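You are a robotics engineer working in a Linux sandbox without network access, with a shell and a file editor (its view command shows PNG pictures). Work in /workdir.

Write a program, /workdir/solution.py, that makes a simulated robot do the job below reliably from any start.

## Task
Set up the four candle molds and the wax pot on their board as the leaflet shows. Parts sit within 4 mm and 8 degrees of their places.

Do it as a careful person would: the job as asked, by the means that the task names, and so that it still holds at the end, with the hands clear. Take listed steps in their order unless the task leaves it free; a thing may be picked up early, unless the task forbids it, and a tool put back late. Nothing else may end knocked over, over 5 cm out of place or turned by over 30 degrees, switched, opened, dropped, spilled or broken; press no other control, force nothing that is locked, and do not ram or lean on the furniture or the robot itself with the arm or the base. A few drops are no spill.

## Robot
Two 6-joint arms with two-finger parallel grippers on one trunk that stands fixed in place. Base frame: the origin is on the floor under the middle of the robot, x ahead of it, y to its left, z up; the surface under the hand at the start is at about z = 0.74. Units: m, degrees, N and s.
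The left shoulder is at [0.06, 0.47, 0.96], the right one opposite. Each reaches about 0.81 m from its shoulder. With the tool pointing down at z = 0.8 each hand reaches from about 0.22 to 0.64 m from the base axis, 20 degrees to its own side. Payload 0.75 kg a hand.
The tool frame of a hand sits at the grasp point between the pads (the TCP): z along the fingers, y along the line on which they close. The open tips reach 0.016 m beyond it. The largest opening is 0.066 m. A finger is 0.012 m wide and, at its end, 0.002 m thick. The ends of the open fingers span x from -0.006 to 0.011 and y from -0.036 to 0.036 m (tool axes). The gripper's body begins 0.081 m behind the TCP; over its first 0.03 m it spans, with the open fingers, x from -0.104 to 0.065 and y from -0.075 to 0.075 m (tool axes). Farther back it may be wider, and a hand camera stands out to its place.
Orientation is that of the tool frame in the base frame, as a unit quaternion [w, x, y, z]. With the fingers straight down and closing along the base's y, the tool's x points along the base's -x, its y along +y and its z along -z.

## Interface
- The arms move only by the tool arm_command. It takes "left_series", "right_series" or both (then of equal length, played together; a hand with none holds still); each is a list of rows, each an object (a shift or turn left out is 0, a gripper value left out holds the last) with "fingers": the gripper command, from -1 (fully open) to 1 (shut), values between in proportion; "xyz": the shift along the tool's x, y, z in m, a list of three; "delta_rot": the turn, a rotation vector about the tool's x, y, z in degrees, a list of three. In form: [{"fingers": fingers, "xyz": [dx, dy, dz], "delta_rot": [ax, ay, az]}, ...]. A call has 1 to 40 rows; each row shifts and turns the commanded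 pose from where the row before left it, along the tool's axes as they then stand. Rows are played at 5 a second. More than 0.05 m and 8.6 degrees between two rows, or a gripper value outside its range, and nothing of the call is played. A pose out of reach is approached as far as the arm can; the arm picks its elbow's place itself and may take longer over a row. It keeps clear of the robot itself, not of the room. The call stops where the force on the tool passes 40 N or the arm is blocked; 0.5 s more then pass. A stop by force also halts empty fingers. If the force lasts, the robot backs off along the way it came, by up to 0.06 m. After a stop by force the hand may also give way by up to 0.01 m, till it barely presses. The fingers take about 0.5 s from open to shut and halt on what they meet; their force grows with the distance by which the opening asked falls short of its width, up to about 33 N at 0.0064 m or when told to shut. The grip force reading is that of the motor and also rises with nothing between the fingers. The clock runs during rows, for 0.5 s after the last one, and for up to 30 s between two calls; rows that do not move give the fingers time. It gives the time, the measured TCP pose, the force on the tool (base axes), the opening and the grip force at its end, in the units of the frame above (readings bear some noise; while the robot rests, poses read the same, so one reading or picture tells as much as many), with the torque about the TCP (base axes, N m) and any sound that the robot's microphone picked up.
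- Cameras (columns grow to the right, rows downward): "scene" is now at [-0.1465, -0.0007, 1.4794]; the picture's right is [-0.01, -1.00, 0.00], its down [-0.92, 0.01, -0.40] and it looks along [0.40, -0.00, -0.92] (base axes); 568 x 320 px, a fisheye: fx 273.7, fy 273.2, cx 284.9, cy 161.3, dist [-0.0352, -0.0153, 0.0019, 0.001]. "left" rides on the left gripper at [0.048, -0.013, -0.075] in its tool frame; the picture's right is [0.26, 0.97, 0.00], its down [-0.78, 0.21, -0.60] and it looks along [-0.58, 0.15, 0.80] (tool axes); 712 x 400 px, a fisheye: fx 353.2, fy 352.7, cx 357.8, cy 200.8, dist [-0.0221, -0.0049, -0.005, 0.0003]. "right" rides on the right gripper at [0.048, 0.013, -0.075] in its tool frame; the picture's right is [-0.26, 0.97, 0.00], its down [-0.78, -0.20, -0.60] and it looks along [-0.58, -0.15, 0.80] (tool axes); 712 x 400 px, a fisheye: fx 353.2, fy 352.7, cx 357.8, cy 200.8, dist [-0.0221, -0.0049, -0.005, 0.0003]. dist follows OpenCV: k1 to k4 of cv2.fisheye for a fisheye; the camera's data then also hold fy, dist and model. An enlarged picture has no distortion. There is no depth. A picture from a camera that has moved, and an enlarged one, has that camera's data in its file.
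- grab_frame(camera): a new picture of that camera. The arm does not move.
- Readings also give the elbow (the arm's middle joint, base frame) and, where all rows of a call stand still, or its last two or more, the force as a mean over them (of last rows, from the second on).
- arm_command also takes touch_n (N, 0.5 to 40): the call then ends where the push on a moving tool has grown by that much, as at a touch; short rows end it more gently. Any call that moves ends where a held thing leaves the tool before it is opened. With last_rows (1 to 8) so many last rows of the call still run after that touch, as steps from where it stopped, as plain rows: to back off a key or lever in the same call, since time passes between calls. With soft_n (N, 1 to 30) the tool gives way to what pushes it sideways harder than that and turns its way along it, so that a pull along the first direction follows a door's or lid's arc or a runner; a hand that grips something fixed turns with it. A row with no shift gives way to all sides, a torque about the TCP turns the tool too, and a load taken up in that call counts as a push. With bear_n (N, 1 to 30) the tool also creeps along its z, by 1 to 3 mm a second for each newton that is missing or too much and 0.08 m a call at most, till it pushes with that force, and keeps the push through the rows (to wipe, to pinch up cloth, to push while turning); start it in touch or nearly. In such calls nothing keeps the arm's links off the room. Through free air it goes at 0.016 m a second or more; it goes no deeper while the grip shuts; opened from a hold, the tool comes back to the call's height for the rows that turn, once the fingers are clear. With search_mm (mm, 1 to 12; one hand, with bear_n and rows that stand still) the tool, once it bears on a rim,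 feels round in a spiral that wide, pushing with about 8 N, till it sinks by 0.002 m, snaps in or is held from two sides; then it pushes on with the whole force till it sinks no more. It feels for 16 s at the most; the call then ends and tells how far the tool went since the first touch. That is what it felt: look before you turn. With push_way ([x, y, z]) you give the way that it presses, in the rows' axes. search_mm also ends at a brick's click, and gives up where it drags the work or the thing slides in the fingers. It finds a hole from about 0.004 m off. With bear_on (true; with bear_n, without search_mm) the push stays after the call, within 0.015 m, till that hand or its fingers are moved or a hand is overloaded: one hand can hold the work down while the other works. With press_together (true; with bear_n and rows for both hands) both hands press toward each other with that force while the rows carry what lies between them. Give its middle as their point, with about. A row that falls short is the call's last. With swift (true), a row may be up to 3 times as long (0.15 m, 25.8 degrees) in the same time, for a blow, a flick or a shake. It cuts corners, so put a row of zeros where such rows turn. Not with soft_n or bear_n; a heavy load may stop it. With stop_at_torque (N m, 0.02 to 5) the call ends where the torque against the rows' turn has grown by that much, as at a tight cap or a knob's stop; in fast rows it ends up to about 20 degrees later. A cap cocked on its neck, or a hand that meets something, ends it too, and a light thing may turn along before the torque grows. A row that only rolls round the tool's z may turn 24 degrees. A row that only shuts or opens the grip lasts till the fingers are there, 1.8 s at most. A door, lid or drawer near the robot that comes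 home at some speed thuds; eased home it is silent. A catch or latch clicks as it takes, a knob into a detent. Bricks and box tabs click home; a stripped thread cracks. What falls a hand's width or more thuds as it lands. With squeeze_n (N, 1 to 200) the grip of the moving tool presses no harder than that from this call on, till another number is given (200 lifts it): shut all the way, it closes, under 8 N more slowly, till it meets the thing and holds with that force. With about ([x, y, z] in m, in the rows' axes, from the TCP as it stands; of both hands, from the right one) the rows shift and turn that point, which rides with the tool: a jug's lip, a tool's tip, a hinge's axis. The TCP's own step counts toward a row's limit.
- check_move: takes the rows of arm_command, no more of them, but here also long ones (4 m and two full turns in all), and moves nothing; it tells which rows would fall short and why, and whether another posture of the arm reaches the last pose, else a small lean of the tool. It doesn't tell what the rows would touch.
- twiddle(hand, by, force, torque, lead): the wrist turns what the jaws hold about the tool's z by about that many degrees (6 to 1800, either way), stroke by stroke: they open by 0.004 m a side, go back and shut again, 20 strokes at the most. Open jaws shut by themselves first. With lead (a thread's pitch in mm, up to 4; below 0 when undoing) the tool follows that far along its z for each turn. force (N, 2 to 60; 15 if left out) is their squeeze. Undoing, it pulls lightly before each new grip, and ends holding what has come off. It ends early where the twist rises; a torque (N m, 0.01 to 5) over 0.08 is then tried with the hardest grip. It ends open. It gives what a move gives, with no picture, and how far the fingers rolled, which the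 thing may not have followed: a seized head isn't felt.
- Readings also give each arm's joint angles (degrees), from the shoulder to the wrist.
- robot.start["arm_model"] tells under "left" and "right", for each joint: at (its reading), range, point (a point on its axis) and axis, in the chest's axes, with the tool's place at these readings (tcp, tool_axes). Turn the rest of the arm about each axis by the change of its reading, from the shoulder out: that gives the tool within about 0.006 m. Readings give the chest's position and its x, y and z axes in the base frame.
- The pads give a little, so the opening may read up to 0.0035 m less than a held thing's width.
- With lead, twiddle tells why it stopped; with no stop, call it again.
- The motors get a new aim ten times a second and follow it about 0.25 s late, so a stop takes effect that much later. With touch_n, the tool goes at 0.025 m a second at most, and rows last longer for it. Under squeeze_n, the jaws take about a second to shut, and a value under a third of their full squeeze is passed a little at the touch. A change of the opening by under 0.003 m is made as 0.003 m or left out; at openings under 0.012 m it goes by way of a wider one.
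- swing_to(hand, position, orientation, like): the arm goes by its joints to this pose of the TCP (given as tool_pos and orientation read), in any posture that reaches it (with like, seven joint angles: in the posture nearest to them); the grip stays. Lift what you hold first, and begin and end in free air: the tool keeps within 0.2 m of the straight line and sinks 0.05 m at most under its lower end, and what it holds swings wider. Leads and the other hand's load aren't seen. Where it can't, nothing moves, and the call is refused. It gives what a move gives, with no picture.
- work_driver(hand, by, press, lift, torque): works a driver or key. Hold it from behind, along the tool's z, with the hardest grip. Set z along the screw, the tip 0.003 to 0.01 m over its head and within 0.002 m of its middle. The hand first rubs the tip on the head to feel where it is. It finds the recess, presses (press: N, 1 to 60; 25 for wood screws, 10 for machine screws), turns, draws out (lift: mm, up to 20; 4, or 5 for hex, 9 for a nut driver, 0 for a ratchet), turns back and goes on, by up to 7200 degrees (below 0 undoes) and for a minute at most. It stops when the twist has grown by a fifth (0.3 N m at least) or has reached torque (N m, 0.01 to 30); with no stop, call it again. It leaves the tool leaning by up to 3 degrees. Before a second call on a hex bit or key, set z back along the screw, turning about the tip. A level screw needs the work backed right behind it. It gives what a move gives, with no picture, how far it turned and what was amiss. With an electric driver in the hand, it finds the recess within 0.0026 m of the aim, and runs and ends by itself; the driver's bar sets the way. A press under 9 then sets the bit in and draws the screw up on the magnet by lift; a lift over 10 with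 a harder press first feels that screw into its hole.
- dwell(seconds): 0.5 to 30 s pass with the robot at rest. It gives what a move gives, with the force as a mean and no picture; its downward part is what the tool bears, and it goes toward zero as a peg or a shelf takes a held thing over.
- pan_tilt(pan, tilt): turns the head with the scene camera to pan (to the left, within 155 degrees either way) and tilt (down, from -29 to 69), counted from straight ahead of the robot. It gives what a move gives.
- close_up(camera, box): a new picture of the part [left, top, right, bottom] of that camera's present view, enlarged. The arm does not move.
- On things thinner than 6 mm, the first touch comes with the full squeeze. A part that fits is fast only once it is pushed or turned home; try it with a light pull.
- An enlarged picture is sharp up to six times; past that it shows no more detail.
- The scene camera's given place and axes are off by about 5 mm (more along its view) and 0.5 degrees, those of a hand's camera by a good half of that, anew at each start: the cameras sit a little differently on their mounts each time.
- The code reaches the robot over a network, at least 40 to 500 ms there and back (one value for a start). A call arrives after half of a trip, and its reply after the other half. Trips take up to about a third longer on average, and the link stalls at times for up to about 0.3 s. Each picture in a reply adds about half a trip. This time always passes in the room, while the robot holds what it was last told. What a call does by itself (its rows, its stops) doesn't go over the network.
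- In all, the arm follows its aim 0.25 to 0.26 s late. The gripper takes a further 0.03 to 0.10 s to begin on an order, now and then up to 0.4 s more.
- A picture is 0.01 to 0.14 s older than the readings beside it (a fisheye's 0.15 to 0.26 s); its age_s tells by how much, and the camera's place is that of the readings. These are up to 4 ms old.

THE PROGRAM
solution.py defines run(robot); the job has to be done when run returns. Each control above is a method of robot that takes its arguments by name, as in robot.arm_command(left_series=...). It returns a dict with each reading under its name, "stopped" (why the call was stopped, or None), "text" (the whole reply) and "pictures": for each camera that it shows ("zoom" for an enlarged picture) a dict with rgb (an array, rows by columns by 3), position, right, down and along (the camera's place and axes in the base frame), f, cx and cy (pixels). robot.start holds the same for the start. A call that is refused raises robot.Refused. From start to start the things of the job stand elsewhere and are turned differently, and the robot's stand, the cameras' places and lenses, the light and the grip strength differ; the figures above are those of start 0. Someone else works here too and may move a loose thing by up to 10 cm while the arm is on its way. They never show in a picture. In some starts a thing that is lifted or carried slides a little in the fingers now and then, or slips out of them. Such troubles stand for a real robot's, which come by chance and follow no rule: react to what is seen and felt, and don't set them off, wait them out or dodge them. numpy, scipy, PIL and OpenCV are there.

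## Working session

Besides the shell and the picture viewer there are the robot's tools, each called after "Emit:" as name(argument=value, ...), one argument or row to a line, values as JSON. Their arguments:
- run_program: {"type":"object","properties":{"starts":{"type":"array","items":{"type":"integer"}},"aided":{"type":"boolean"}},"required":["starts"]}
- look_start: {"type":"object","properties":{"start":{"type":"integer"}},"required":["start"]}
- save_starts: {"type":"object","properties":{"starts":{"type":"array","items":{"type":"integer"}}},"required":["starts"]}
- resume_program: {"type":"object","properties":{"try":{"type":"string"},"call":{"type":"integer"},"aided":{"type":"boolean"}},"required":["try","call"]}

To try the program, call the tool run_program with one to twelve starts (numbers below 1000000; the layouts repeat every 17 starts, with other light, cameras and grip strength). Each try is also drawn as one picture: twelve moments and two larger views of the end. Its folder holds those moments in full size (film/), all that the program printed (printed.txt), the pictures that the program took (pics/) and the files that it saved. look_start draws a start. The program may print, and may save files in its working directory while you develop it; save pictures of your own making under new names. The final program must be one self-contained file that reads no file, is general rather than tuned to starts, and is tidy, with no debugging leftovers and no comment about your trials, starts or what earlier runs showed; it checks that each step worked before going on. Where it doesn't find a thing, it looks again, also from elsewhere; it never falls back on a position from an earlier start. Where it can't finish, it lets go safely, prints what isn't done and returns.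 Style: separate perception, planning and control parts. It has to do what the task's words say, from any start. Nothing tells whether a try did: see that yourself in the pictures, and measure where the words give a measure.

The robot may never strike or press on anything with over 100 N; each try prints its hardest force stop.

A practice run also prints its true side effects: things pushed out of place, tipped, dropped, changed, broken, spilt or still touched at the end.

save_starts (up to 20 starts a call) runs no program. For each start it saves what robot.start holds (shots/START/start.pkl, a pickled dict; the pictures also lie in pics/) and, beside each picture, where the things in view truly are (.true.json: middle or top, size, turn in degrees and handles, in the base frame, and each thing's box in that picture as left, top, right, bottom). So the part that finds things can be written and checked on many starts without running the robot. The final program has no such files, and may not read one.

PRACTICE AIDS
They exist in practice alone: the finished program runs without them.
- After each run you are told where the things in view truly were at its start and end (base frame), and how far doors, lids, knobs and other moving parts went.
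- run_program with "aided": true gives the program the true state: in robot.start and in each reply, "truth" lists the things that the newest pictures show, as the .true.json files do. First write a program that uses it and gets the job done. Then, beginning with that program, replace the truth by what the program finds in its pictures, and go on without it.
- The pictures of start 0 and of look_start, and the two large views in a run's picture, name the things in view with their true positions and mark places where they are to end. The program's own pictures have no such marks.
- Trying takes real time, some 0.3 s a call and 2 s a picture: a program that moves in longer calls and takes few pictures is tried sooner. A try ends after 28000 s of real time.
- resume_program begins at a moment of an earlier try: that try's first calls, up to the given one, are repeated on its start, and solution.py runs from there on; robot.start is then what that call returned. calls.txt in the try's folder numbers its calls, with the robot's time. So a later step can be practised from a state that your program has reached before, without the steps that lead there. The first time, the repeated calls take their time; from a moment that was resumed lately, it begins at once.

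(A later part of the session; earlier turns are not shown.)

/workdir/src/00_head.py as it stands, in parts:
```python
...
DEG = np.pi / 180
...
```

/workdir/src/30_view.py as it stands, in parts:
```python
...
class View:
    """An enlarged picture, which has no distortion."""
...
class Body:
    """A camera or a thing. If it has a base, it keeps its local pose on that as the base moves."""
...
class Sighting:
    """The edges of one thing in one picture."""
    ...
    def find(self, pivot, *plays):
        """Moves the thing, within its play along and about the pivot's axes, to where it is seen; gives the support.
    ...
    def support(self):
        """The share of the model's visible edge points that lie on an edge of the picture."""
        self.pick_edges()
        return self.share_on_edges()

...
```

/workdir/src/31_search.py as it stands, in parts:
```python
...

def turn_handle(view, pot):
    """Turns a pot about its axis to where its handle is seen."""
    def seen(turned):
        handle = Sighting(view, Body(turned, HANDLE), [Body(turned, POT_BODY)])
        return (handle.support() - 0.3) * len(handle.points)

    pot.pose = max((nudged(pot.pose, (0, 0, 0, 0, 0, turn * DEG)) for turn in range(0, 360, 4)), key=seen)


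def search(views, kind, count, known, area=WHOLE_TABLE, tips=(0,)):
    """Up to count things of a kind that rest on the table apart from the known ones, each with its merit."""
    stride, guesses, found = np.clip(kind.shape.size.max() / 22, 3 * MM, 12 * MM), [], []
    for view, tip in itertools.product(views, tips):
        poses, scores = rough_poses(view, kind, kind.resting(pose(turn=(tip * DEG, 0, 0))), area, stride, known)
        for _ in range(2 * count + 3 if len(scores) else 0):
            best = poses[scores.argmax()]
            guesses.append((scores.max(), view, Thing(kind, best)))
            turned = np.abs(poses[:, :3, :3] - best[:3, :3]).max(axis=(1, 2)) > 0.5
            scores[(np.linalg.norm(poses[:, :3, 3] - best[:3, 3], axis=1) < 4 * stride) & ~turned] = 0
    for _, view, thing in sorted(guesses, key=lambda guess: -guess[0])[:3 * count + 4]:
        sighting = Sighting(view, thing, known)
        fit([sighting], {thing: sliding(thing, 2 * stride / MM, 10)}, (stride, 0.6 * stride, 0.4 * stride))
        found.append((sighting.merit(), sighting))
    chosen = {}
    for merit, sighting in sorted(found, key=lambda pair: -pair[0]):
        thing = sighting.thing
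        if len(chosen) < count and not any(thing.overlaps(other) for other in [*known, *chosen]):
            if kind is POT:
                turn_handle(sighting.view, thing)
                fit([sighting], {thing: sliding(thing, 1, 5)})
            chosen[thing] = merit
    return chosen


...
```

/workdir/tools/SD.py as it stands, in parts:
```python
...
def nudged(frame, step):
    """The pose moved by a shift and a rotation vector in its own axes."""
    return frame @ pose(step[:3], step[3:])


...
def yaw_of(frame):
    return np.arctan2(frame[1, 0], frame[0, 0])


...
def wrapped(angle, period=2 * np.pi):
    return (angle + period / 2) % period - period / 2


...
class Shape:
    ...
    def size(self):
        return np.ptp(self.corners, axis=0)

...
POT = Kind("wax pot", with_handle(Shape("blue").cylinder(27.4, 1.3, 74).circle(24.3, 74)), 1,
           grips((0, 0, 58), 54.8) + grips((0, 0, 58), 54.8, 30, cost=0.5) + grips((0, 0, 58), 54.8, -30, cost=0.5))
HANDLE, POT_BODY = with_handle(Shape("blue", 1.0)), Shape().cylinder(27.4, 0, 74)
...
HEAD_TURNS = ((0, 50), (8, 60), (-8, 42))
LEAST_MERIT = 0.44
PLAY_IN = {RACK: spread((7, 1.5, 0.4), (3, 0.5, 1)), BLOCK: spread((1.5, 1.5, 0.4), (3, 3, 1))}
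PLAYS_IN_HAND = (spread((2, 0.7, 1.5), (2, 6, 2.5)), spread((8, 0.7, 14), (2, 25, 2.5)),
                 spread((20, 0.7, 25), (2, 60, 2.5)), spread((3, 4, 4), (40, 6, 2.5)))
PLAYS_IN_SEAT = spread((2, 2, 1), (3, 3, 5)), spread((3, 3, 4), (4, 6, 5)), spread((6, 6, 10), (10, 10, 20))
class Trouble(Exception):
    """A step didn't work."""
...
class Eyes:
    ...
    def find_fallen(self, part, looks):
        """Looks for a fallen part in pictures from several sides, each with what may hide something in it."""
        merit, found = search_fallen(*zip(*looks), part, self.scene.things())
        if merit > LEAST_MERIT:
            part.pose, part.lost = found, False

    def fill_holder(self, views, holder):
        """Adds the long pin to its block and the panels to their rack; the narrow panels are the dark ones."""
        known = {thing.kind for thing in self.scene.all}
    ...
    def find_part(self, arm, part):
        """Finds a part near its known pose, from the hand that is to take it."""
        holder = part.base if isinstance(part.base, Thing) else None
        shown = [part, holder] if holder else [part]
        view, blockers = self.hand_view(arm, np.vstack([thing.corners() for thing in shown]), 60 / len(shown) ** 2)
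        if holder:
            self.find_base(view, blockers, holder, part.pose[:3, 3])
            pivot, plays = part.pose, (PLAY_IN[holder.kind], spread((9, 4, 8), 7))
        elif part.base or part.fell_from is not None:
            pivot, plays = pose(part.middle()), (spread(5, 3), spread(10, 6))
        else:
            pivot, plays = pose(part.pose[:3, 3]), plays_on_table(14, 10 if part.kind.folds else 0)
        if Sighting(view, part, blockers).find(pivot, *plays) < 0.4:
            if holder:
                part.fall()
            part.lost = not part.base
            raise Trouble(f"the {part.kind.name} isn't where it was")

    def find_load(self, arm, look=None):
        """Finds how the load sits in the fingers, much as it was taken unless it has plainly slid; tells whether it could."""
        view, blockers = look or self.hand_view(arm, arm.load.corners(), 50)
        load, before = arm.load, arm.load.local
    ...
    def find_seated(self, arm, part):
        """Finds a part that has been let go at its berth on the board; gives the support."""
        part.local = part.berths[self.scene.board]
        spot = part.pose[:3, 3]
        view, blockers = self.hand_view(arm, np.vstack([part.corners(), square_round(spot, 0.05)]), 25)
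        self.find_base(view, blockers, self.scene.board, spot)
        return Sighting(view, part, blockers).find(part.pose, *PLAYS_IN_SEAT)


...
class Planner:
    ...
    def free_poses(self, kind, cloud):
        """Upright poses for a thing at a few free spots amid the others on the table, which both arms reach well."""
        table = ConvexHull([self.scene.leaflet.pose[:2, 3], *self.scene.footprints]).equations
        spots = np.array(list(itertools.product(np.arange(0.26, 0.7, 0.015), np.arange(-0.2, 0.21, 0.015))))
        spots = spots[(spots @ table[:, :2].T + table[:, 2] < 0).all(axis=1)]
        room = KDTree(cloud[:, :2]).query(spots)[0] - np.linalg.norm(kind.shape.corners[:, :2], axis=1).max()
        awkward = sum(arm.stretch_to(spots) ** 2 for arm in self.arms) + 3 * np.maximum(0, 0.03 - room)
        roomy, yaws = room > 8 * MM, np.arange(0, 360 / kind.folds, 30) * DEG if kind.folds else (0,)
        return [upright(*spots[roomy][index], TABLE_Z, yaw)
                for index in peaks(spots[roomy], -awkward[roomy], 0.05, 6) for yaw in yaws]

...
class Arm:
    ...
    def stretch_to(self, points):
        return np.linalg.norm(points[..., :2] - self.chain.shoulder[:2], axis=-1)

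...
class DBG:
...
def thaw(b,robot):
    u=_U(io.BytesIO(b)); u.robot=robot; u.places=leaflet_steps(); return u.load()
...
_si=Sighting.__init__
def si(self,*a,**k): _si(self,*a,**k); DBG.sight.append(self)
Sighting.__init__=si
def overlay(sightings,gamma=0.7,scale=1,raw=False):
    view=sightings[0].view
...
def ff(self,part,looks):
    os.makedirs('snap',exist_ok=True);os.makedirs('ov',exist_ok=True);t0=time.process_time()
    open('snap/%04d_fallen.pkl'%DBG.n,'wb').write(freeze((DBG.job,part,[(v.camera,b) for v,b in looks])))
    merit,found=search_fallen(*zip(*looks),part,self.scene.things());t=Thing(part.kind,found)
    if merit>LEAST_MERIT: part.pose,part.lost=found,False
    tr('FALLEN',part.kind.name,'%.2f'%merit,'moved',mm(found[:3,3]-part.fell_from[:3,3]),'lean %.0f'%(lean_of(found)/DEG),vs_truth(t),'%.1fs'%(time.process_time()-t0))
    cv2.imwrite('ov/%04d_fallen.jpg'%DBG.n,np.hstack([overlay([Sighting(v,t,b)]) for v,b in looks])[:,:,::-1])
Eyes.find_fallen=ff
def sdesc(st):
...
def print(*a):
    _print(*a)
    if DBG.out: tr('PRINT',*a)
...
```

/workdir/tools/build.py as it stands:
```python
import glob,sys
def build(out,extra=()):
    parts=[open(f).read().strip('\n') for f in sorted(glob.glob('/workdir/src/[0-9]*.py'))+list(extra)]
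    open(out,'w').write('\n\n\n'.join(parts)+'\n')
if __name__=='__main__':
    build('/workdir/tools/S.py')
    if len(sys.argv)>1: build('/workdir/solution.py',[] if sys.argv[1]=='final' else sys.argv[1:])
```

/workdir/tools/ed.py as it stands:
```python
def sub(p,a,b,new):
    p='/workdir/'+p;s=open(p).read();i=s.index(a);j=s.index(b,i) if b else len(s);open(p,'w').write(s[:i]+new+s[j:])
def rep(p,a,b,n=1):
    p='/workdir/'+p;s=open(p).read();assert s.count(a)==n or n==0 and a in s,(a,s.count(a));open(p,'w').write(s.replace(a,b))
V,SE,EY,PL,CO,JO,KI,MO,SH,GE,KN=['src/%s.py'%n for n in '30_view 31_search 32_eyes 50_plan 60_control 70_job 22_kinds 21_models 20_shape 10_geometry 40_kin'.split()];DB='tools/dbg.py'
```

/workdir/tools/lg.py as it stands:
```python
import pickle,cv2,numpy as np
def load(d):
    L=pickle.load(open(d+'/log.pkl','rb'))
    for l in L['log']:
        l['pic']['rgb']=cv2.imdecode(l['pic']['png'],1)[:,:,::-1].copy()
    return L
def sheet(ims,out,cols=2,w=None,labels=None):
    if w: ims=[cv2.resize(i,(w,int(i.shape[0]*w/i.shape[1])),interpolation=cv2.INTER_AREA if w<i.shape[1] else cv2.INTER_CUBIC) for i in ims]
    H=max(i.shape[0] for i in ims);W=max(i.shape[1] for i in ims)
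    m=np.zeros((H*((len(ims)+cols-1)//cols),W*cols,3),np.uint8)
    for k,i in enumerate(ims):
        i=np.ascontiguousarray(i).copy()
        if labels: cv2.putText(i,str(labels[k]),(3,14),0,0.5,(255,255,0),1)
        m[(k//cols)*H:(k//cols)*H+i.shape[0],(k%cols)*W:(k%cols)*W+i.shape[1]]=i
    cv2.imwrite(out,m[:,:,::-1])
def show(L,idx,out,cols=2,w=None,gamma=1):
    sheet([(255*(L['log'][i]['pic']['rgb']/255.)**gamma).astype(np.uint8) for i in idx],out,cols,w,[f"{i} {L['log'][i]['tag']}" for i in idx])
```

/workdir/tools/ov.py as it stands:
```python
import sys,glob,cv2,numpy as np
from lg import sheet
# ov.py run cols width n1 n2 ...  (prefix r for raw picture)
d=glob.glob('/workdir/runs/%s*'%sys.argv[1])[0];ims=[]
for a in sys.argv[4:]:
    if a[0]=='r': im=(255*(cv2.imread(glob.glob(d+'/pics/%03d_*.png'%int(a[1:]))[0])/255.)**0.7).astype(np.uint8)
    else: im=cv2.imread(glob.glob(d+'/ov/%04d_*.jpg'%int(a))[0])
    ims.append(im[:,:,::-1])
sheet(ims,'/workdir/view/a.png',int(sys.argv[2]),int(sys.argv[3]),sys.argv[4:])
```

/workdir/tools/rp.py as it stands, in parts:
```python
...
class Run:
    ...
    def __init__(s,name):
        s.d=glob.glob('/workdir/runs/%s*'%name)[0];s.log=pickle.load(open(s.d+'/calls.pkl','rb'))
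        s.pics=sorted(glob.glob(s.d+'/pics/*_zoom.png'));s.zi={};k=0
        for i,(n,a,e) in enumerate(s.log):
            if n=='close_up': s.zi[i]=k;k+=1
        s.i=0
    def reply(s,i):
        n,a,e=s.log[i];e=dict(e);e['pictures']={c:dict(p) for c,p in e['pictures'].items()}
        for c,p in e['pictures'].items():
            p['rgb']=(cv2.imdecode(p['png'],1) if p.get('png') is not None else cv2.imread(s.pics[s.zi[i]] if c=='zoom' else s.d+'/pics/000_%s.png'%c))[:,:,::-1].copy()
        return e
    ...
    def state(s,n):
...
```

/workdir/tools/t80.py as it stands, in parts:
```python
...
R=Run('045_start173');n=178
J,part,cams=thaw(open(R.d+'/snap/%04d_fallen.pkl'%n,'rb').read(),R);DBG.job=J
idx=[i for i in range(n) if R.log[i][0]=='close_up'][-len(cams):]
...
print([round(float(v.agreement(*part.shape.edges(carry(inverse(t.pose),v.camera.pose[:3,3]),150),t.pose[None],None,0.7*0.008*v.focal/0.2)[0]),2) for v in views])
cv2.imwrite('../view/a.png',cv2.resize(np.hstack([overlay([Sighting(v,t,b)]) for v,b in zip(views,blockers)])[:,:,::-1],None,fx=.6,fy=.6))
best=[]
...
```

```bash
cd /workdir/tools; export OMP_NUM_THREADS=1 OPENBLAS_NUM_THREADS=1; timeout 560 python3 t65.py 042,045_start136; sleep 20; cat /tmp/a.txt
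```

```text
042_start116 463 votive mold 0.77 2nd 0.34 berths [] lean 0 ERR (0.7 6.7 1.9) yaw 0.0 tilt 0.1/0 16s
042_start118 81 wide panel 0.73 2nd 0.33 berths [0.73] lean 0 ERR (-0.1 -1.2 -0.8) yaw -0.4 tilt 0.2/0 47s
042_start118 234 collar 0.70 2nd 0.29 berths [] lean 0 ERR (-0.7 -0.5 -0.8) yaw -0.3 tilt 0.4/0 28s
042_start121 268 votive mold 0.80 2nd 0.00 berths [] lean 0 ERR (0.3 -1.5 0.8) yaw 0.0 tilt 0.1/0 16s
042_start125 319 votive mold 0.81 2nd 0.45 berths [] lean 0 ERR (2.3 -1.6 0.7) yaw 0.0 tilt 0.2/0 17s
045_start136 220 wick bar 0.85 2nd 0.00 berths [] lean 1 ERR (0.2 1.3 -0.4) yaw 0.1 tilt 0.8/0 143s
045_start136 250 wick bar 0.76 2nd 0.25 berths [0.76] lean 0 ERR (-0.5 0.9 -0.6) yaw -0.2 tilt 0.1/0 145s
045_start136 360 wax pot 0.63 2nd 0.62 berths [] lean 57  52s
045_start136 399 wax pot 0.62 2nd 0.62 berths [0.04] lean 26  57s
045_start155 60 floor seal 0.87 2nd 0.00 berths [] lean 0 ERR (0.4 -0.3 0.0) yaw -0.5 tilt 0.5/0 23s
045_start155 102 wide panel 0.76 2nd 0.33 berths [0.76] lean 1 ERR (-0.3 -0.9 -0.3) yaw -0.6 tilt 0.6/0 49s
045_start155 176 narrow panel 0.80 2nd 0.34 berths [0.8] lean 3 ERR (-0.2 -0.7 -0.6) yaw -0.1 tilt 2.7/3 35s
045_start155 264 collar 0.76 2nd 0.24 berths [] lean 0 ERR (0.5 0.0 -0.1) yaw 0.2 tilt 0.3/0 31s
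045_start155 388 long wick pin 0.83 2nd 0.46 berths [0.83] lean 2 ERR (-0.2 -1.6 -0.2) yaw 0.0 tilt 1.8/2 18s
045_start173 60 floor seal 0.72 2nd 0.00 berths [0.72] lean 1 ERR (-1.0 -0.7 -0.3) yaw -0.0 tilt 0.6/0 27s
045_start173 86 wide panel 0.68 2nd 0.33 berths [0.0, 0.61] lean 5 ERR (-1.1 -0.6 0.2) yaw -0.1 tilt 5.4/5 48s
045_start173 105 wide panel 0.67 2nd 0.36 berths [0.0, 0.16] lean 30 ERR (-0.4 -2.1 0.8) yaw 0.8 tilt 29.9/30 47s
045_start173 178 narrow panel 0.54 2nd 0.44 berths [0.09, 0.02] lean 90 ERR (-0.7 0.4 -0.1) yaw -0.4 tilt 90.4/90 46s
045_start173 206 narrow panel 0.56 2nd 0.44 berths [0.09, 0.01] lean 90 ERR (-0.4 1.1 -0.5) yaw -0.6 tilt 90.1/90 47s
```

```bash
cd /workdir/runs; grep -h "FALLEN" 045_start136/trace.txt 045_start139/trace.txt | cut -c1-150; awk '$1>=335' 045_start136/trace.txt | cut -c1-170 | grep -v "settle\|set_fingers"; cd 045_start136; python3 -c "
import cv2,numpy as np
a=cv2.imread('ov/0360_fallen.jpg');b=cv2.imread('ov/0399_fallen.jpg')
w=1300
a=cv2.resize(a,(w,a.shape[0]*w//a.shape[1]));b=cv2.resize(b,(w,b.shape[0]*w//b.shape[1]))
cv2.imwrite('/workdir/view/a.png',np.vstack([a,b]))"
```

```text
 220  520.5 FALLEN wick bar 0.85 moved (-0.1 0.0 -34.6) lean 1 ERR (0.2 1.3 -0.4) yaw 0.1 tilt 0.8/0 95.6s
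 250  635.5 FALLEN wick bar 0.76 moved (1.5 -1.5 -53.4) lean 0 ERR (-0.5 0.9 -0.6) yaw -0.2 tilt 0.1/0 81.8s
 360  897.5 FALLEN wax pot 0.63 moved (-14.3 -5.5 -12.0) lean 57  35.9s
 399 1030.7 FALLEN wax pot 0.64 moved (-2.4 -3.4 -23.8) lean 26  35.8s
 212  562.3 FALLEN wick bar 0.85 moved (4.1 -0.6 -34.5) lean 0 ERR (1.9 1.3 1.3) yaw 0.9 tilt 0.1/0 98.5s
 228  647.0 FALLEN wick bar 0.57 moved (65.4 -47.5 -28.3) lean 81 ERR (1.1 1.2 -0.0) yaw 0.7 tilt 80.9/0 87.9s
 276  826.8 FALLEN wick bar 0.80 moved (-0.9 -0.1 -49.1) lean 0 ERR (0.5 -0.3 0.4) yaw -0.0 tilt 0.2/0 78.0s
 381 1107.6 FALLEN wax pot 0.82 moved (-21.4 6.5 -36.1) lean 0  23.8s
 404 1201.2 FALLEN wax pot 0.78 moved (-8.6 0.6 -24.6) lean 25  35.9s
 338  855.4    wax pot (434.4 -529.5 738.7)(-159.6 0.0) 
 338  855.4 SURVEY 1.1s
 338  855.4 fill wax pot (152.0 0.0 8.0)
 338  855.4   take r lean5 c0.4 w55 q[-11  18 117   4  39  -2]
 340  860.4     FIND_PART r | wax po 0.87/325 @(562.0 -133.5 -1.0)(0.0 -0.0 -74.5)  0.5s 
 346  871.5     PRINT DROP wax pot lift
 349  874.8 PRINT Setback: dropped.
 349  874.8 recover 
 360  897.5 FALLEN wax pot 0.63 moved (-14.3 -5.5 -12.0) lean 57  35.9s
 360  897.5 fill wax pot (152.0 0.0 8.0)
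 360  897.5   take r lean32 c2.3 w55 q[-36  18 129  51  46 -74]
 362  933.8     FIND_PART r | wax po 0.88/276 @(565.1 -149.0 23.0)(23.2 -55.8 -78.1)  0.2s 
 367  941.7     CHECK_LOAD r L1.00/230 dh(-1.1 0.6 -0.5)(0.9 1.3 0.2) @(565.1 -148.6 57.7)(23.0 -57.3 -77.7)  0.3s 
 370  954.1   CHECK_LOAD r L1.00/230 dh(0.1 -0.1 0.0)(-0.0 -0.1 -0.1) @(145.3 -234.8 13.2)(0.0 -0.0 23.9)  0.3s 
 370  954.1   set_down r lean35 c0.0 w55 q[ 63  47  73 -11  92 -25]
 373  959.6     lower n3 to 0.0 off(0.3 1.1 1.4) @(144.7 -234.0 1.1)(0.3 0.0 24.8) F[-1 -1  6] 
 375  962.8 fill wax pot (152.0 0.0 8.0)
 375  962.8   take r lean5 c0.1 w55 q[ 52  24 107  10  47 107]
 377  971.6     FIND_PART r | wax po 0.88/278 @(145.4 -232.5 1.8)(0.0 0.0 24.2)  0.7s 
 383  981.5     CHECK_LOAD r L0.89/279 dh(-0.2 -0.1 -0.5)(-0.3 0.3 -0.0) @(146.6 -232.9 34.1)(-0.1 0.4 23.9)  0.4s 
 383  981.5   insert r lean5 c0.0 w55 q[ 35  55  46   8  76 117]
 384  989.5     pass_gate (20.0)
 384  989.5       PRINT DROP wax pot hover
 387  992.8 PRINT Setback: dropped.
 387  992.8 recover 
 399 1030.7 FALLEN wax pot 0.64 moved (-2.4 -3.4 -23.8) lean 26  35.8s
 399 1030.7 fill wax pot (152.0 0.0 8.0)
 399 1030.7   take r lean9 c0.2 w55 q[ 36  55  45   6  70 -18]
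 401 1068.6     FIND_PART r | wax po 0.77/264 @(157.1 -5.5 19.2)(-20.4 18.9 137.3)  0.6s 
 407 1080.9     CHECK_LOAD r L0.72/273 dh(-0.3 -0.3 -0.1)(-0.3 0.2 0.1) @(157.1 -4.9 56.3)(-20.7 19.0 136.9)  1.0s 
 410 1094.1   CHECK_LOAD r L0.73/272 dh(0.4 0.0 -0.1)(0.0 -0.2 -0.0) @(31.9 -178.4 11.5)(-0.2 -0.2 53.9)  0.9s 
 410 1094.1   set_down r lean35 c0.0 w55 q[ 71  52  61 -31  77 111]
 412 1098.3     lower n2 to 0.0 off(-1.5 0.4 0.5) @(30.5 -178.8 0.2)(0.1 -0.1 54.2) F[-2 -5 -1] 
 414 1101.3 fill wax pot (152.0 0.0 8.0)
 414 1101.3   take r lean5 c0.1 w55 q[ 56  46  65  10  68 -96]
 417 1112.2     FIND_PART r | wax po 0.73/301 @(32.2 -177.1 1.6)(0.0 0.0 54.2)  0.3s 
 422 1120.2     CHECK_LOAD r L0.62/317 dh(-0.1 -0.1 -0.4)(0.1 -0.2 -0.0) @(34.3 -178.7 32.7)(-0.5 0.3 54.1)  0.9s 
 422 1120.2   insert r lean5 c0.0 w55 q[ 35  56  44   9  77 -62]
 423 1128.9     pass_gate (20.0)
 424 1128.9       WATCH r L0.67/317 dh(0.3 -0.0 0.1)(-0.0 -0.2 -0.0) @(151.6 1.8 44.0)(-0.3 0.1 -0.2)  b0.97/147(-1.0 0.6 -0.4) 0.9s 
 428 1136.2       WATCH r L0.63/318 dh(0.1 -0.0 0.0)(-0.0 -0.0 0.0) @(152.4 -1.5 27.4)(-0.0 0.2 -0.1)  b0.97/143(0.3 -0.1 0.2) 1.0s 
 441 1163.4       lower n4 to 0.0 off(0.1 0.0 0.1) @(152.2 -0.2 8.1)(0.1 -0.2 -0.1) F[-4 -4 -2] 
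 444 1167.2   FIND_SEATED r b0.98/160(-0.2 -0.2 -0.0) | wax po 0.83/263 @(151.9 -0.1 8.2)(0.3 -0.0 -0.0)  0.7s 0.8326996197718631
 444 1167.2   PRINT Placed a wax pot.
 447 1178.5 PRINT All parts are in place.
 447 1178.5 PRINT placed 10 calls 447 t 1178.5 cpu 337
```

View /workdir/view/a.png

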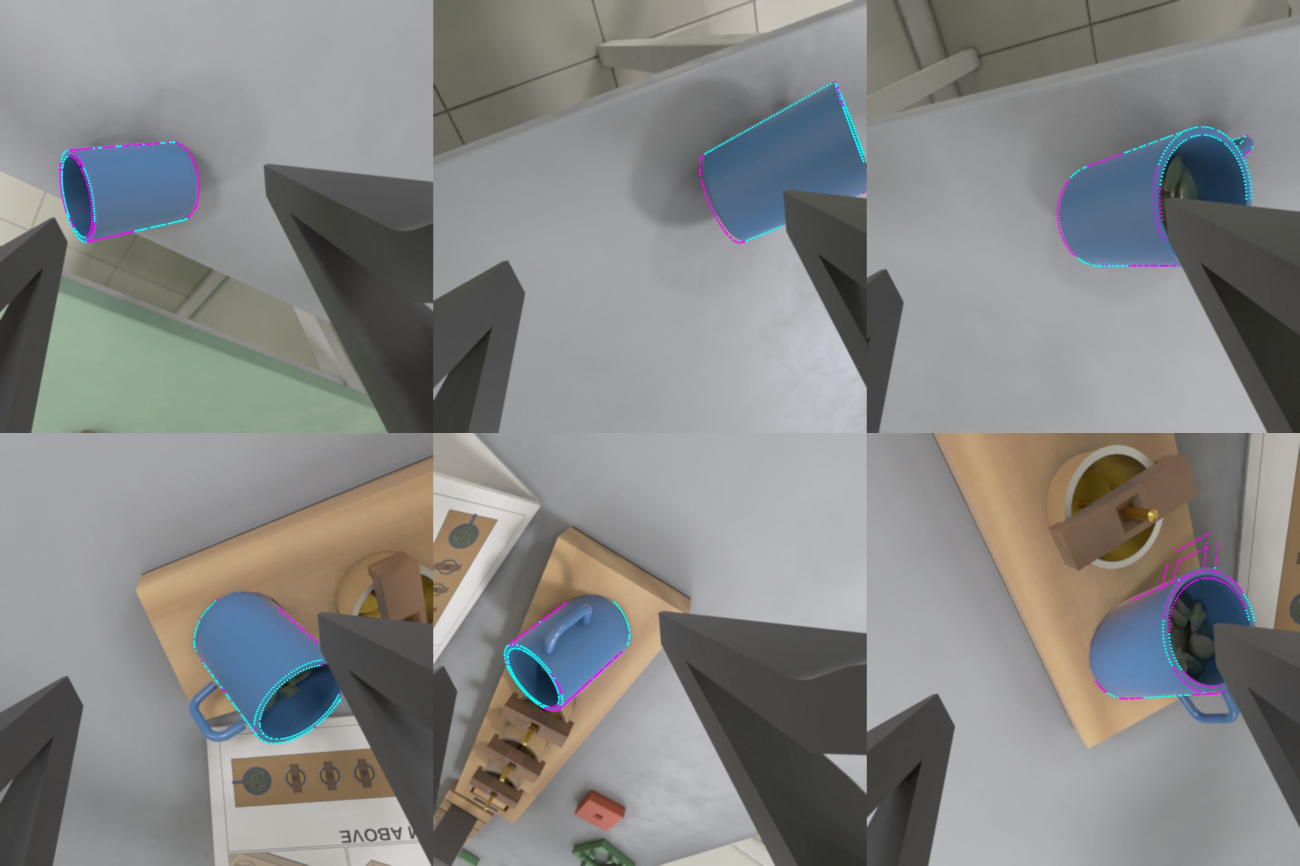

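```bash
cd /workdir/tools; export OMP_NUM_THREADS=1 OPENBLAS_NUM_THREADS=1; grep -n "def with_handle" -A12 ../src/21_models.py; cat > t82.py <<'E'
from rp import *
from builtins import print
import re,io
for d in sorted(sum((glob.glob('/workdir/runs/%s*'%p) for p in sys.argv[1].split(',')),[])):
    name=d.split('/')[-1];R=Run(name);out=[]
    for l in open(d+'/trace.txt'):
        m=re.match(r'\s*(\d+)\s+\S+\s+(FIND_PART|FIND_SEATED).*wax po',l)
        if not m or 'RAISED' in l: continue
        n=int(m[1]);J,nm,a,k=R.state(n);DBG.out=io.StringIO();os.chdir('/workdir/tools')
        try: getattr(J.eyes,nm)(*a,**k)
        except Trouble as e: out.append(str(e));continue
        s=DBG.sight[-1];pot=a[1];bl=[b for b in s.blockers if b is not pot]
        def seen(t):
            h=Sighting(s.view,Body(t,HANDLE),[Body(t,POT_BODY),*bl]);return (h.support()-0.3)*len(h.points),len(h.points)
        r=np.array([seen(nudged(pot.pose,(0,0,0,0,0,t*DEG))) for t in range(-180,180,3)]);ts=np.arange(-180,180,3)
        far=np.abs(ts)>12
        out.append('%s%d now%.0f/%d best%.0f@%d far%.0f@%d'%(nm[5],n,*r[60],r[:,0].max(),ts[r[:,0].argmax()],r[far,0].max(),ts[far][r[far,0].argmax()]))
    print(name,' | '.join(out),flush=True)
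E
(python3 t82.py 033,036 > /tmp/a.txt 2>&1 &); sleep 2; python3 t82.py 042,043,045_start13; cat /tmp/a.txt; python3 ov.py 045_start136 2 1200 444 417 2>&1 | tail -1
```

```text
73:def with_handle(shape):
74-    bends = ((27, 0, 65.4), (47.6, 0, 64.5), (47.6, 0, 35.4), (27, 0, 31.2))
75-    for start, end in zip(bends, bends[1:]):
76-        shape.rod(start, end, 2.6)
77-    return shape
78-
79-
80-def finger_edges(width):
81-    """The outline of both fingers as the hand's own camera sees them when they are wide open."""
82-    shape = Shape(None, 1.0)
83-    for side in (-1, 1):
84-        gap, mirror = np.array([0, width / MM / 2, 0]), np.array([1, side, 1])
85-        for start, end in (((7.4, 0, 16), (-2.4, 0, 16)), ((-2.4, 0, 16), (-18.1, 4.35, -28)),
042_start116 p676 now24/35 best24@0 far-7@-15 | s704 now18/27 best18@0 far-8@-21
042_start118 p533 now35/51 best35@0 far-8@-15 | s552 now33/48 best33@0 far-10@-15
042_start119 p513 now30/44 best30@0 far-10@156 | s539 now27/40 best27@0 far-10@156
042_start121 p516 now31/52 best31@0 far-9@-18 | s533 now33/48 best33@0 far-10@-15
042_start125 p624 now34/92 best34@0 far-1@-18 | s648 now33/92 best33@0 far-7@132
042_start126 p619 now26/40 best26@0 far-7@-15 | s640 now33/50 best33@0 far-10@-18
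043_start130 p826 now21/37 best21@0 far-8@165 | p843 now26/39 best26@0 far-7@18 | s866 now24/35 best24@0 far-7@18
043_start133 p554 now32/51 best32@0 far-10@-15 | s577 now29/44 best29@0 far-9@-15
043_start134 p595 now30/51 best30@0 far-9@72 | s624 now26/49 best26@0 far-7@72
045_start136 p340 now46/80 best46@0 far-10@117 | p362 now23/40 best23@0 far-11@-15 | p377 now21/41 best21@0 far-11@-21 | p401 now-0/0 best23@-135 far23@-135 | p417 now-14/47 best10@-144 far10@-144 | s444 now-13/43 best-1@-141 far-1@-141
045_start139 p360 now24/41 best24@0 far-10@162 | p383 now25/41 best25@0 far-9@-168 | p407 now42/98 best42@0 far-5@132 | s435 now31/99 best31@0 far-5@129
033_start100 
033_start103 p547 now24/40 best24@0 far-8@159 | s568 now16/41 best16@0 far-9@159
033_start105 p503 now19/40 best19@0 far-9@162 | s523 now17/40 best17@0 far-8@165
033_start107 p460 now28/45 best28@0 far-11@-36 | s478 now19/43 best19@0 far-10@-27
036_start110 p566 now23/37 best23@0 far-6@-21 | s586 now20/32 best20@0 far-7@-18
036_start111 p457 now20/41 best20@0 far-10@159 | s479 now19/40 best19@0 far-10@-15
036_start112 p556 now28/42 best28@0 far-10@-24 | s584 now20/44 best20@0 far-10@153
036_start114 p514 now28/46 best28@0 far-9@-18 | s532 now25/38 best25@0 far-7@-15
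036_start115 p479 now32/48 best32@0 far-10@171 | s503 now29/43 best29@0 far-9@-15
036_start116 
```

View /workdir/view/a.png

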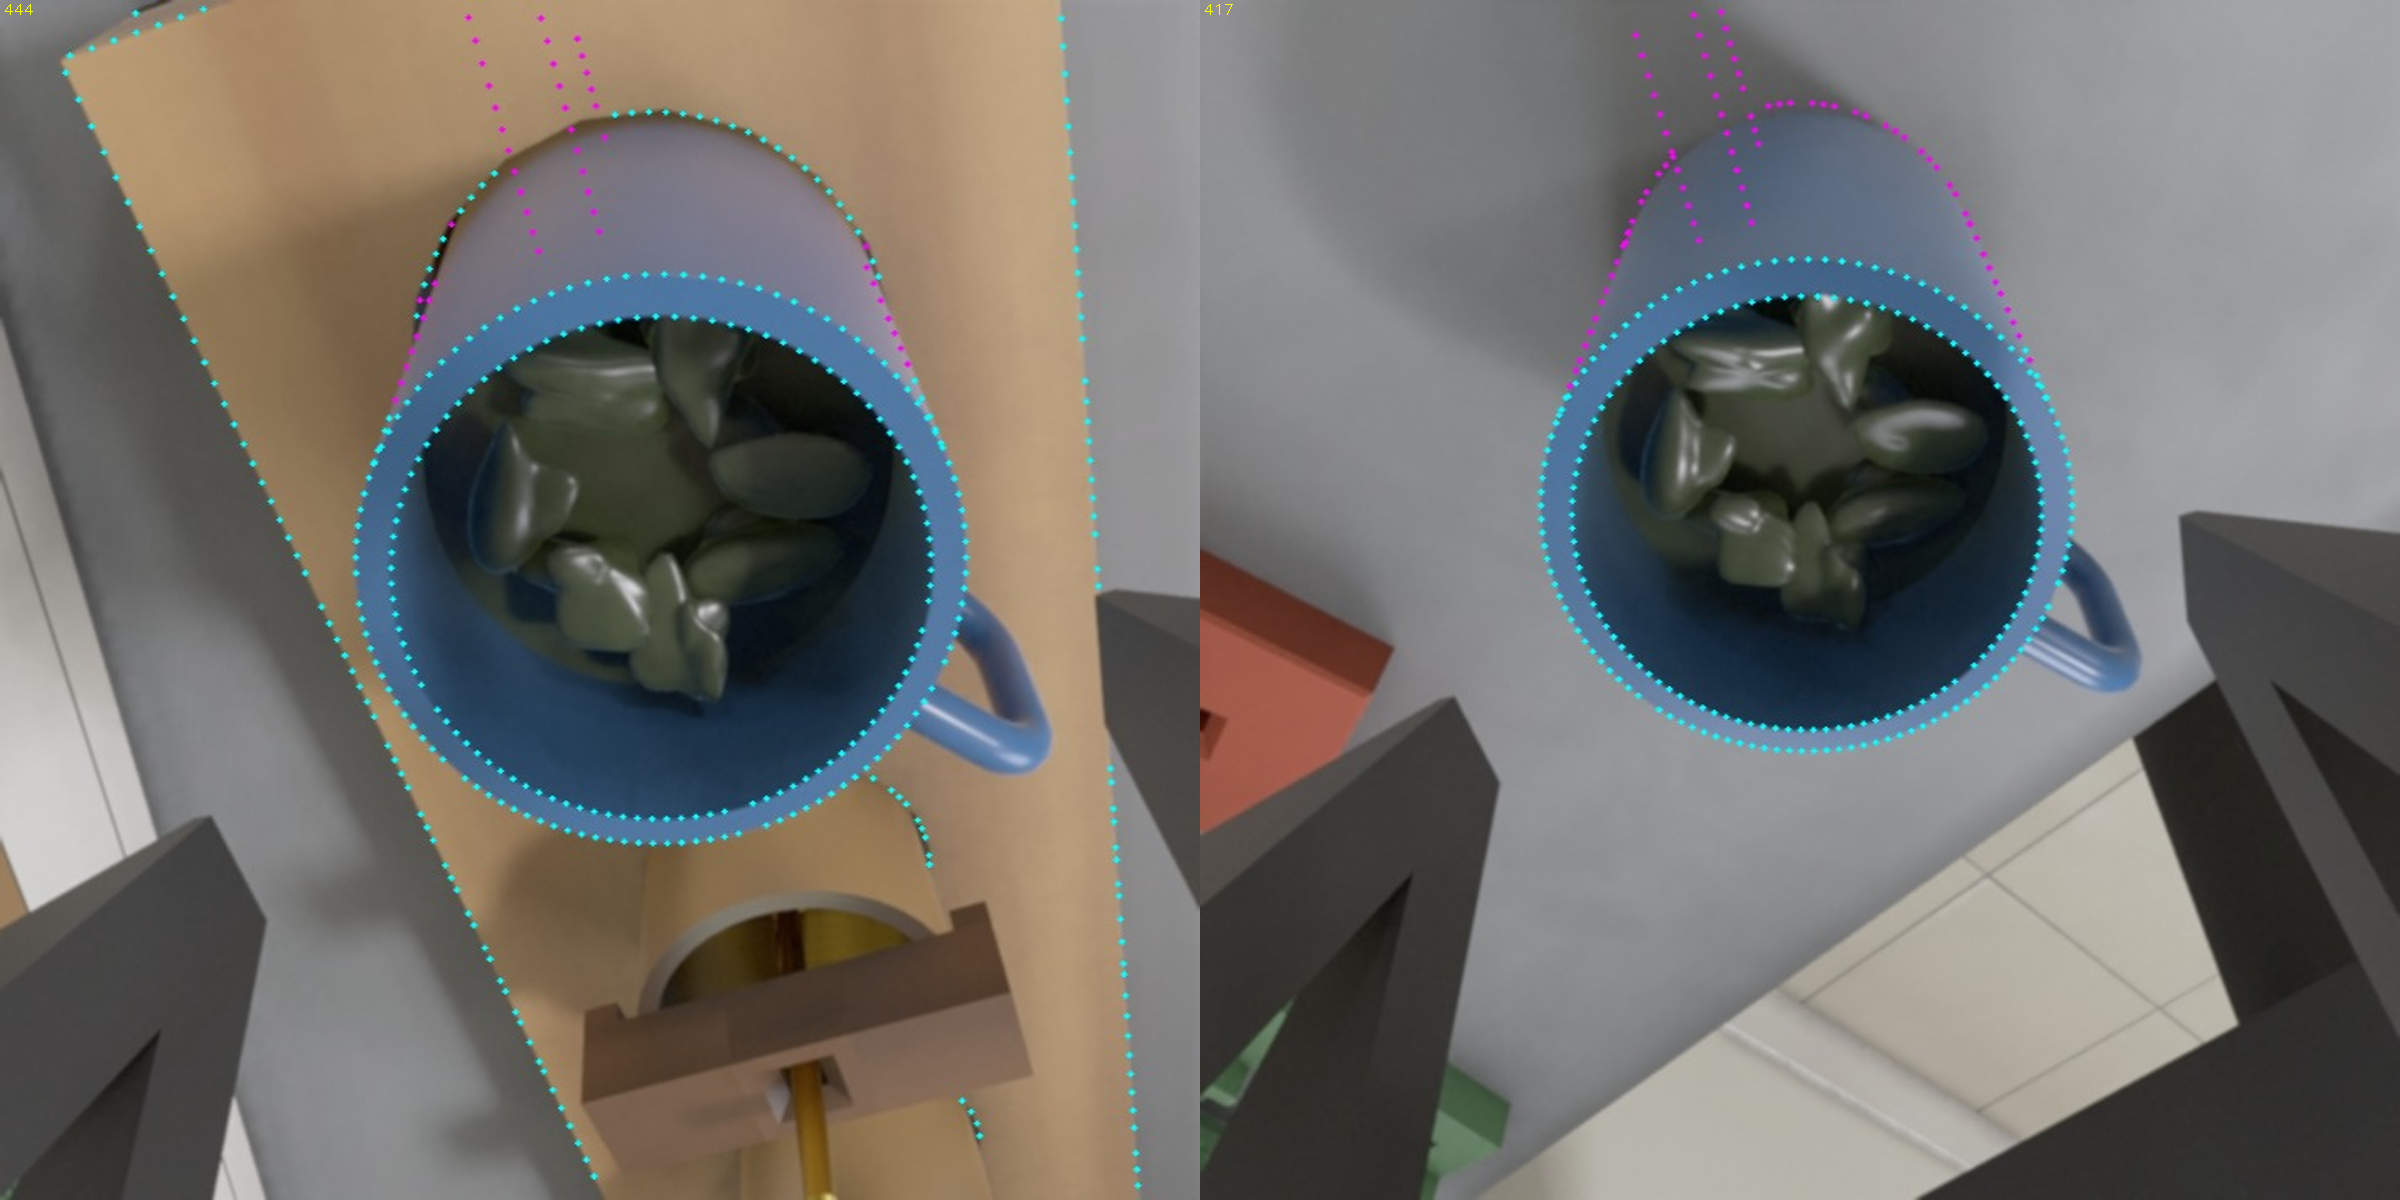

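```bash
cd /workdir/tools; export OMP_NUM_THREADS=1 OPENBLAS_NUM_THREADS=1; python3 - <<'E'
from ed import *
sub(SE,"def turn_handle(","def search(",'''def turn_handle(looks, pot, margin=0):
    """Turns a pot about its axis to where its handle is seen better by a margin, in edge points; gives the angle."""
    def seen(turn):
        turned, score = nudged(pot.pose, (0, 0, 0, 0, 0, turn)), margin * (turn == 0)
        for view, blockers in looks:
            others = [other for other in blockers if other is not pot]
            handle = Sighting(view, Body(turned, HANDLE), [Body(turned, POT_BODY), *others])
            score += (handle.support() - 0.3) * len(handle.points)
        return score

    turn = max(np.arange(-180, 180, 2) * DEG, key=seen)
    pot.pose = nudged(pot.pose, (0, 0, 0, 0, 0, turn))
    return turn


''')
rep(SE,"turn_handle(sighting.view, thing)","turn_handle([(sighting.view, ())], thing)")
rep(EY,"""            part.pose, part.lost = found, False
""","""            part.pose, part.lost = found, False
            if part.kind is POT:
                turn_handle(looks, part)
""")
rep(EY,"""            raise Trouble(f"the {part.kind.name} isn't where it was")

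    def find_load""","""            raise Trouble(f"the {part.kind.name} isn't where it was")
        if part.kind is POT and abs(turn_handle([(view, blockers)], part, HANDLE_MARGIN)) > 10 * DEG:
            raise Trouble("the pot's handle isn't where it was")

    def find_load""")
rep(EY,"""        return Sighting(view, part, blockers).find(part.pose, *PLAYS_IN_SEAT)
""","""        support = Sighting(view, part, blockers).find(part.pose, *PLAYS_IN_SEAT)
        if part.kind is POT:
            turn_handle([(view, blockers)], part, HANDLE_MARGIN)
        return support
""")
rep(EY,"LEAST_MERIT = 0.44\n","LEAST_MERIT = 0.44\nHANDLE_MARGIN = 8\n")
rep(DB,"""    if merit>LEAST_MERIT: part.pose,part.lost=found,False
""","""    if merit>LEAST_MERIT:
        part.pose,part.lost=found,False
        if part.kind is POT: turn_handle(looks,part);t.pose=part.pose
""")
rep(DB,"def si(self,*a,**k): _si(self,*a,**k); DBG.sight.append(self)","def si(self,*a,**k):\n    _si(self,*a,**k)\n    if self.thing.shape is not HANDLE: DBG.sight.append(self)")
# room for things that topple
rep(PL,"""        awkward = sum(arm.stretch_to(spots) ** 2 for arm in self.arms) + 3 * np.maximum(0, 0.03 - room)
""","""        wanted = 0.03 if 0 in kind.tips else kind.shape.size.max()
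        awkward = sum(arm.stretch_to(spots) ** 2 for arm in self.arms) + 3 * np.maximum(0, wanted - room)
""")
rep(PL,'''        """Upright poses for a thing at a few free spots amid the others on the table, which both arms reach well."""
''','''        """Upright poses for a thing at a few free spots amid the others on the table, which both arms reach well.

        One that can't stand gets room to topple, as far as there is any.
        """
''')
E
cat > t83.py <<'E'
from rp import *
from builtins import print
import io
R=Run('045_start136')
for n in (340,362,377,401,417,444):
    J,nm,a,k=R.state(n);DBG.out=io.StringIO();os.chdir('/workdir/tools');y=yaw_of(a[1].pose);t=time.time()
    try: r=getattr(J.eyes,nm)(*a,**k)
    except Trouble as e: r=e
    print(n,nm,r,round(wrapped(yaw_of(a[1].pose)-y,2*np.pi)/DEG),'%.1fs'%(time.time()-t))
for n in (360,399):
    J,part,cams=thaw(open(R.d+'/snap/%04d_fallen.pkl'%n,'rb').read(),R);DBG.job=J;DBG.out=sys.stdout
    idx=[i for i in range(n) if R.log[i][0]=='close_up'][-len(cams):]
    looks=[(View(R.reply(i)['pictures']['zoom'],c,J.eyes.lenses['right'].gains),b) for i,(c,b) in zip(idx,cams)]
    DBG.n=n;J.eyes.find_fallen(part,looks)
a=cv2.imread('ov/0360_fallen.jpg');b=cv2.imread('ov/0399_fallen.jpg');cv2.imwrite('../view/a.png',cv2.resize(np.vstack([a,b]),None,fx=.5,fy=.5))
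E
python3 t83.py; grep -n "turn_handle" t*.py e*.py | head -5; ls t*.py | tr '\n' ' '
```

```text
340 find_part None 1 2.2s
362 find_part None 0 2.0s
377 find_part None 0 2.4s
401 find_part None 0 2.3s
417 find_part the pot's handle isn't where it was -144 2.1s
444 find_seated 0.8326996197718631 -136 2.9s
 360  897.5 FALLEN wax pot 0.63 moved (-14.3 -5.5 -12.0) lean 57  59.2s
 399 1030.7 FALLEN wax pot 0.63 moved (-2.1 -3.4 -23.8) lean 26  64.7s
t1.py t10.py t11.py t12.py t13.py t14.py t15.py t16.py t17.py t18.py t19.py t2.py t20.py t21.py t22.py t23.py t24.py t25.py t26.py t27.py t28.py t29.py t3.py t30.py t31.py t32.py t33.py t34.py t4.py t40.py t41.py t42.py t43.py t44.py t45.py t46.py t47.py t5.py t50.py t51.py t52.py t53.py t54.py t55.py t6.py t60.py t61.py t62.py t63.py t64.py t65.py t66.py t67.py t68.py t69.py t7.py t70.py t71.py t72.py t73.py t74.py t75.py t76.py t77.py t78.py t79.py t8.py t80.py t81.py t82.py t83.py t9.py 
```

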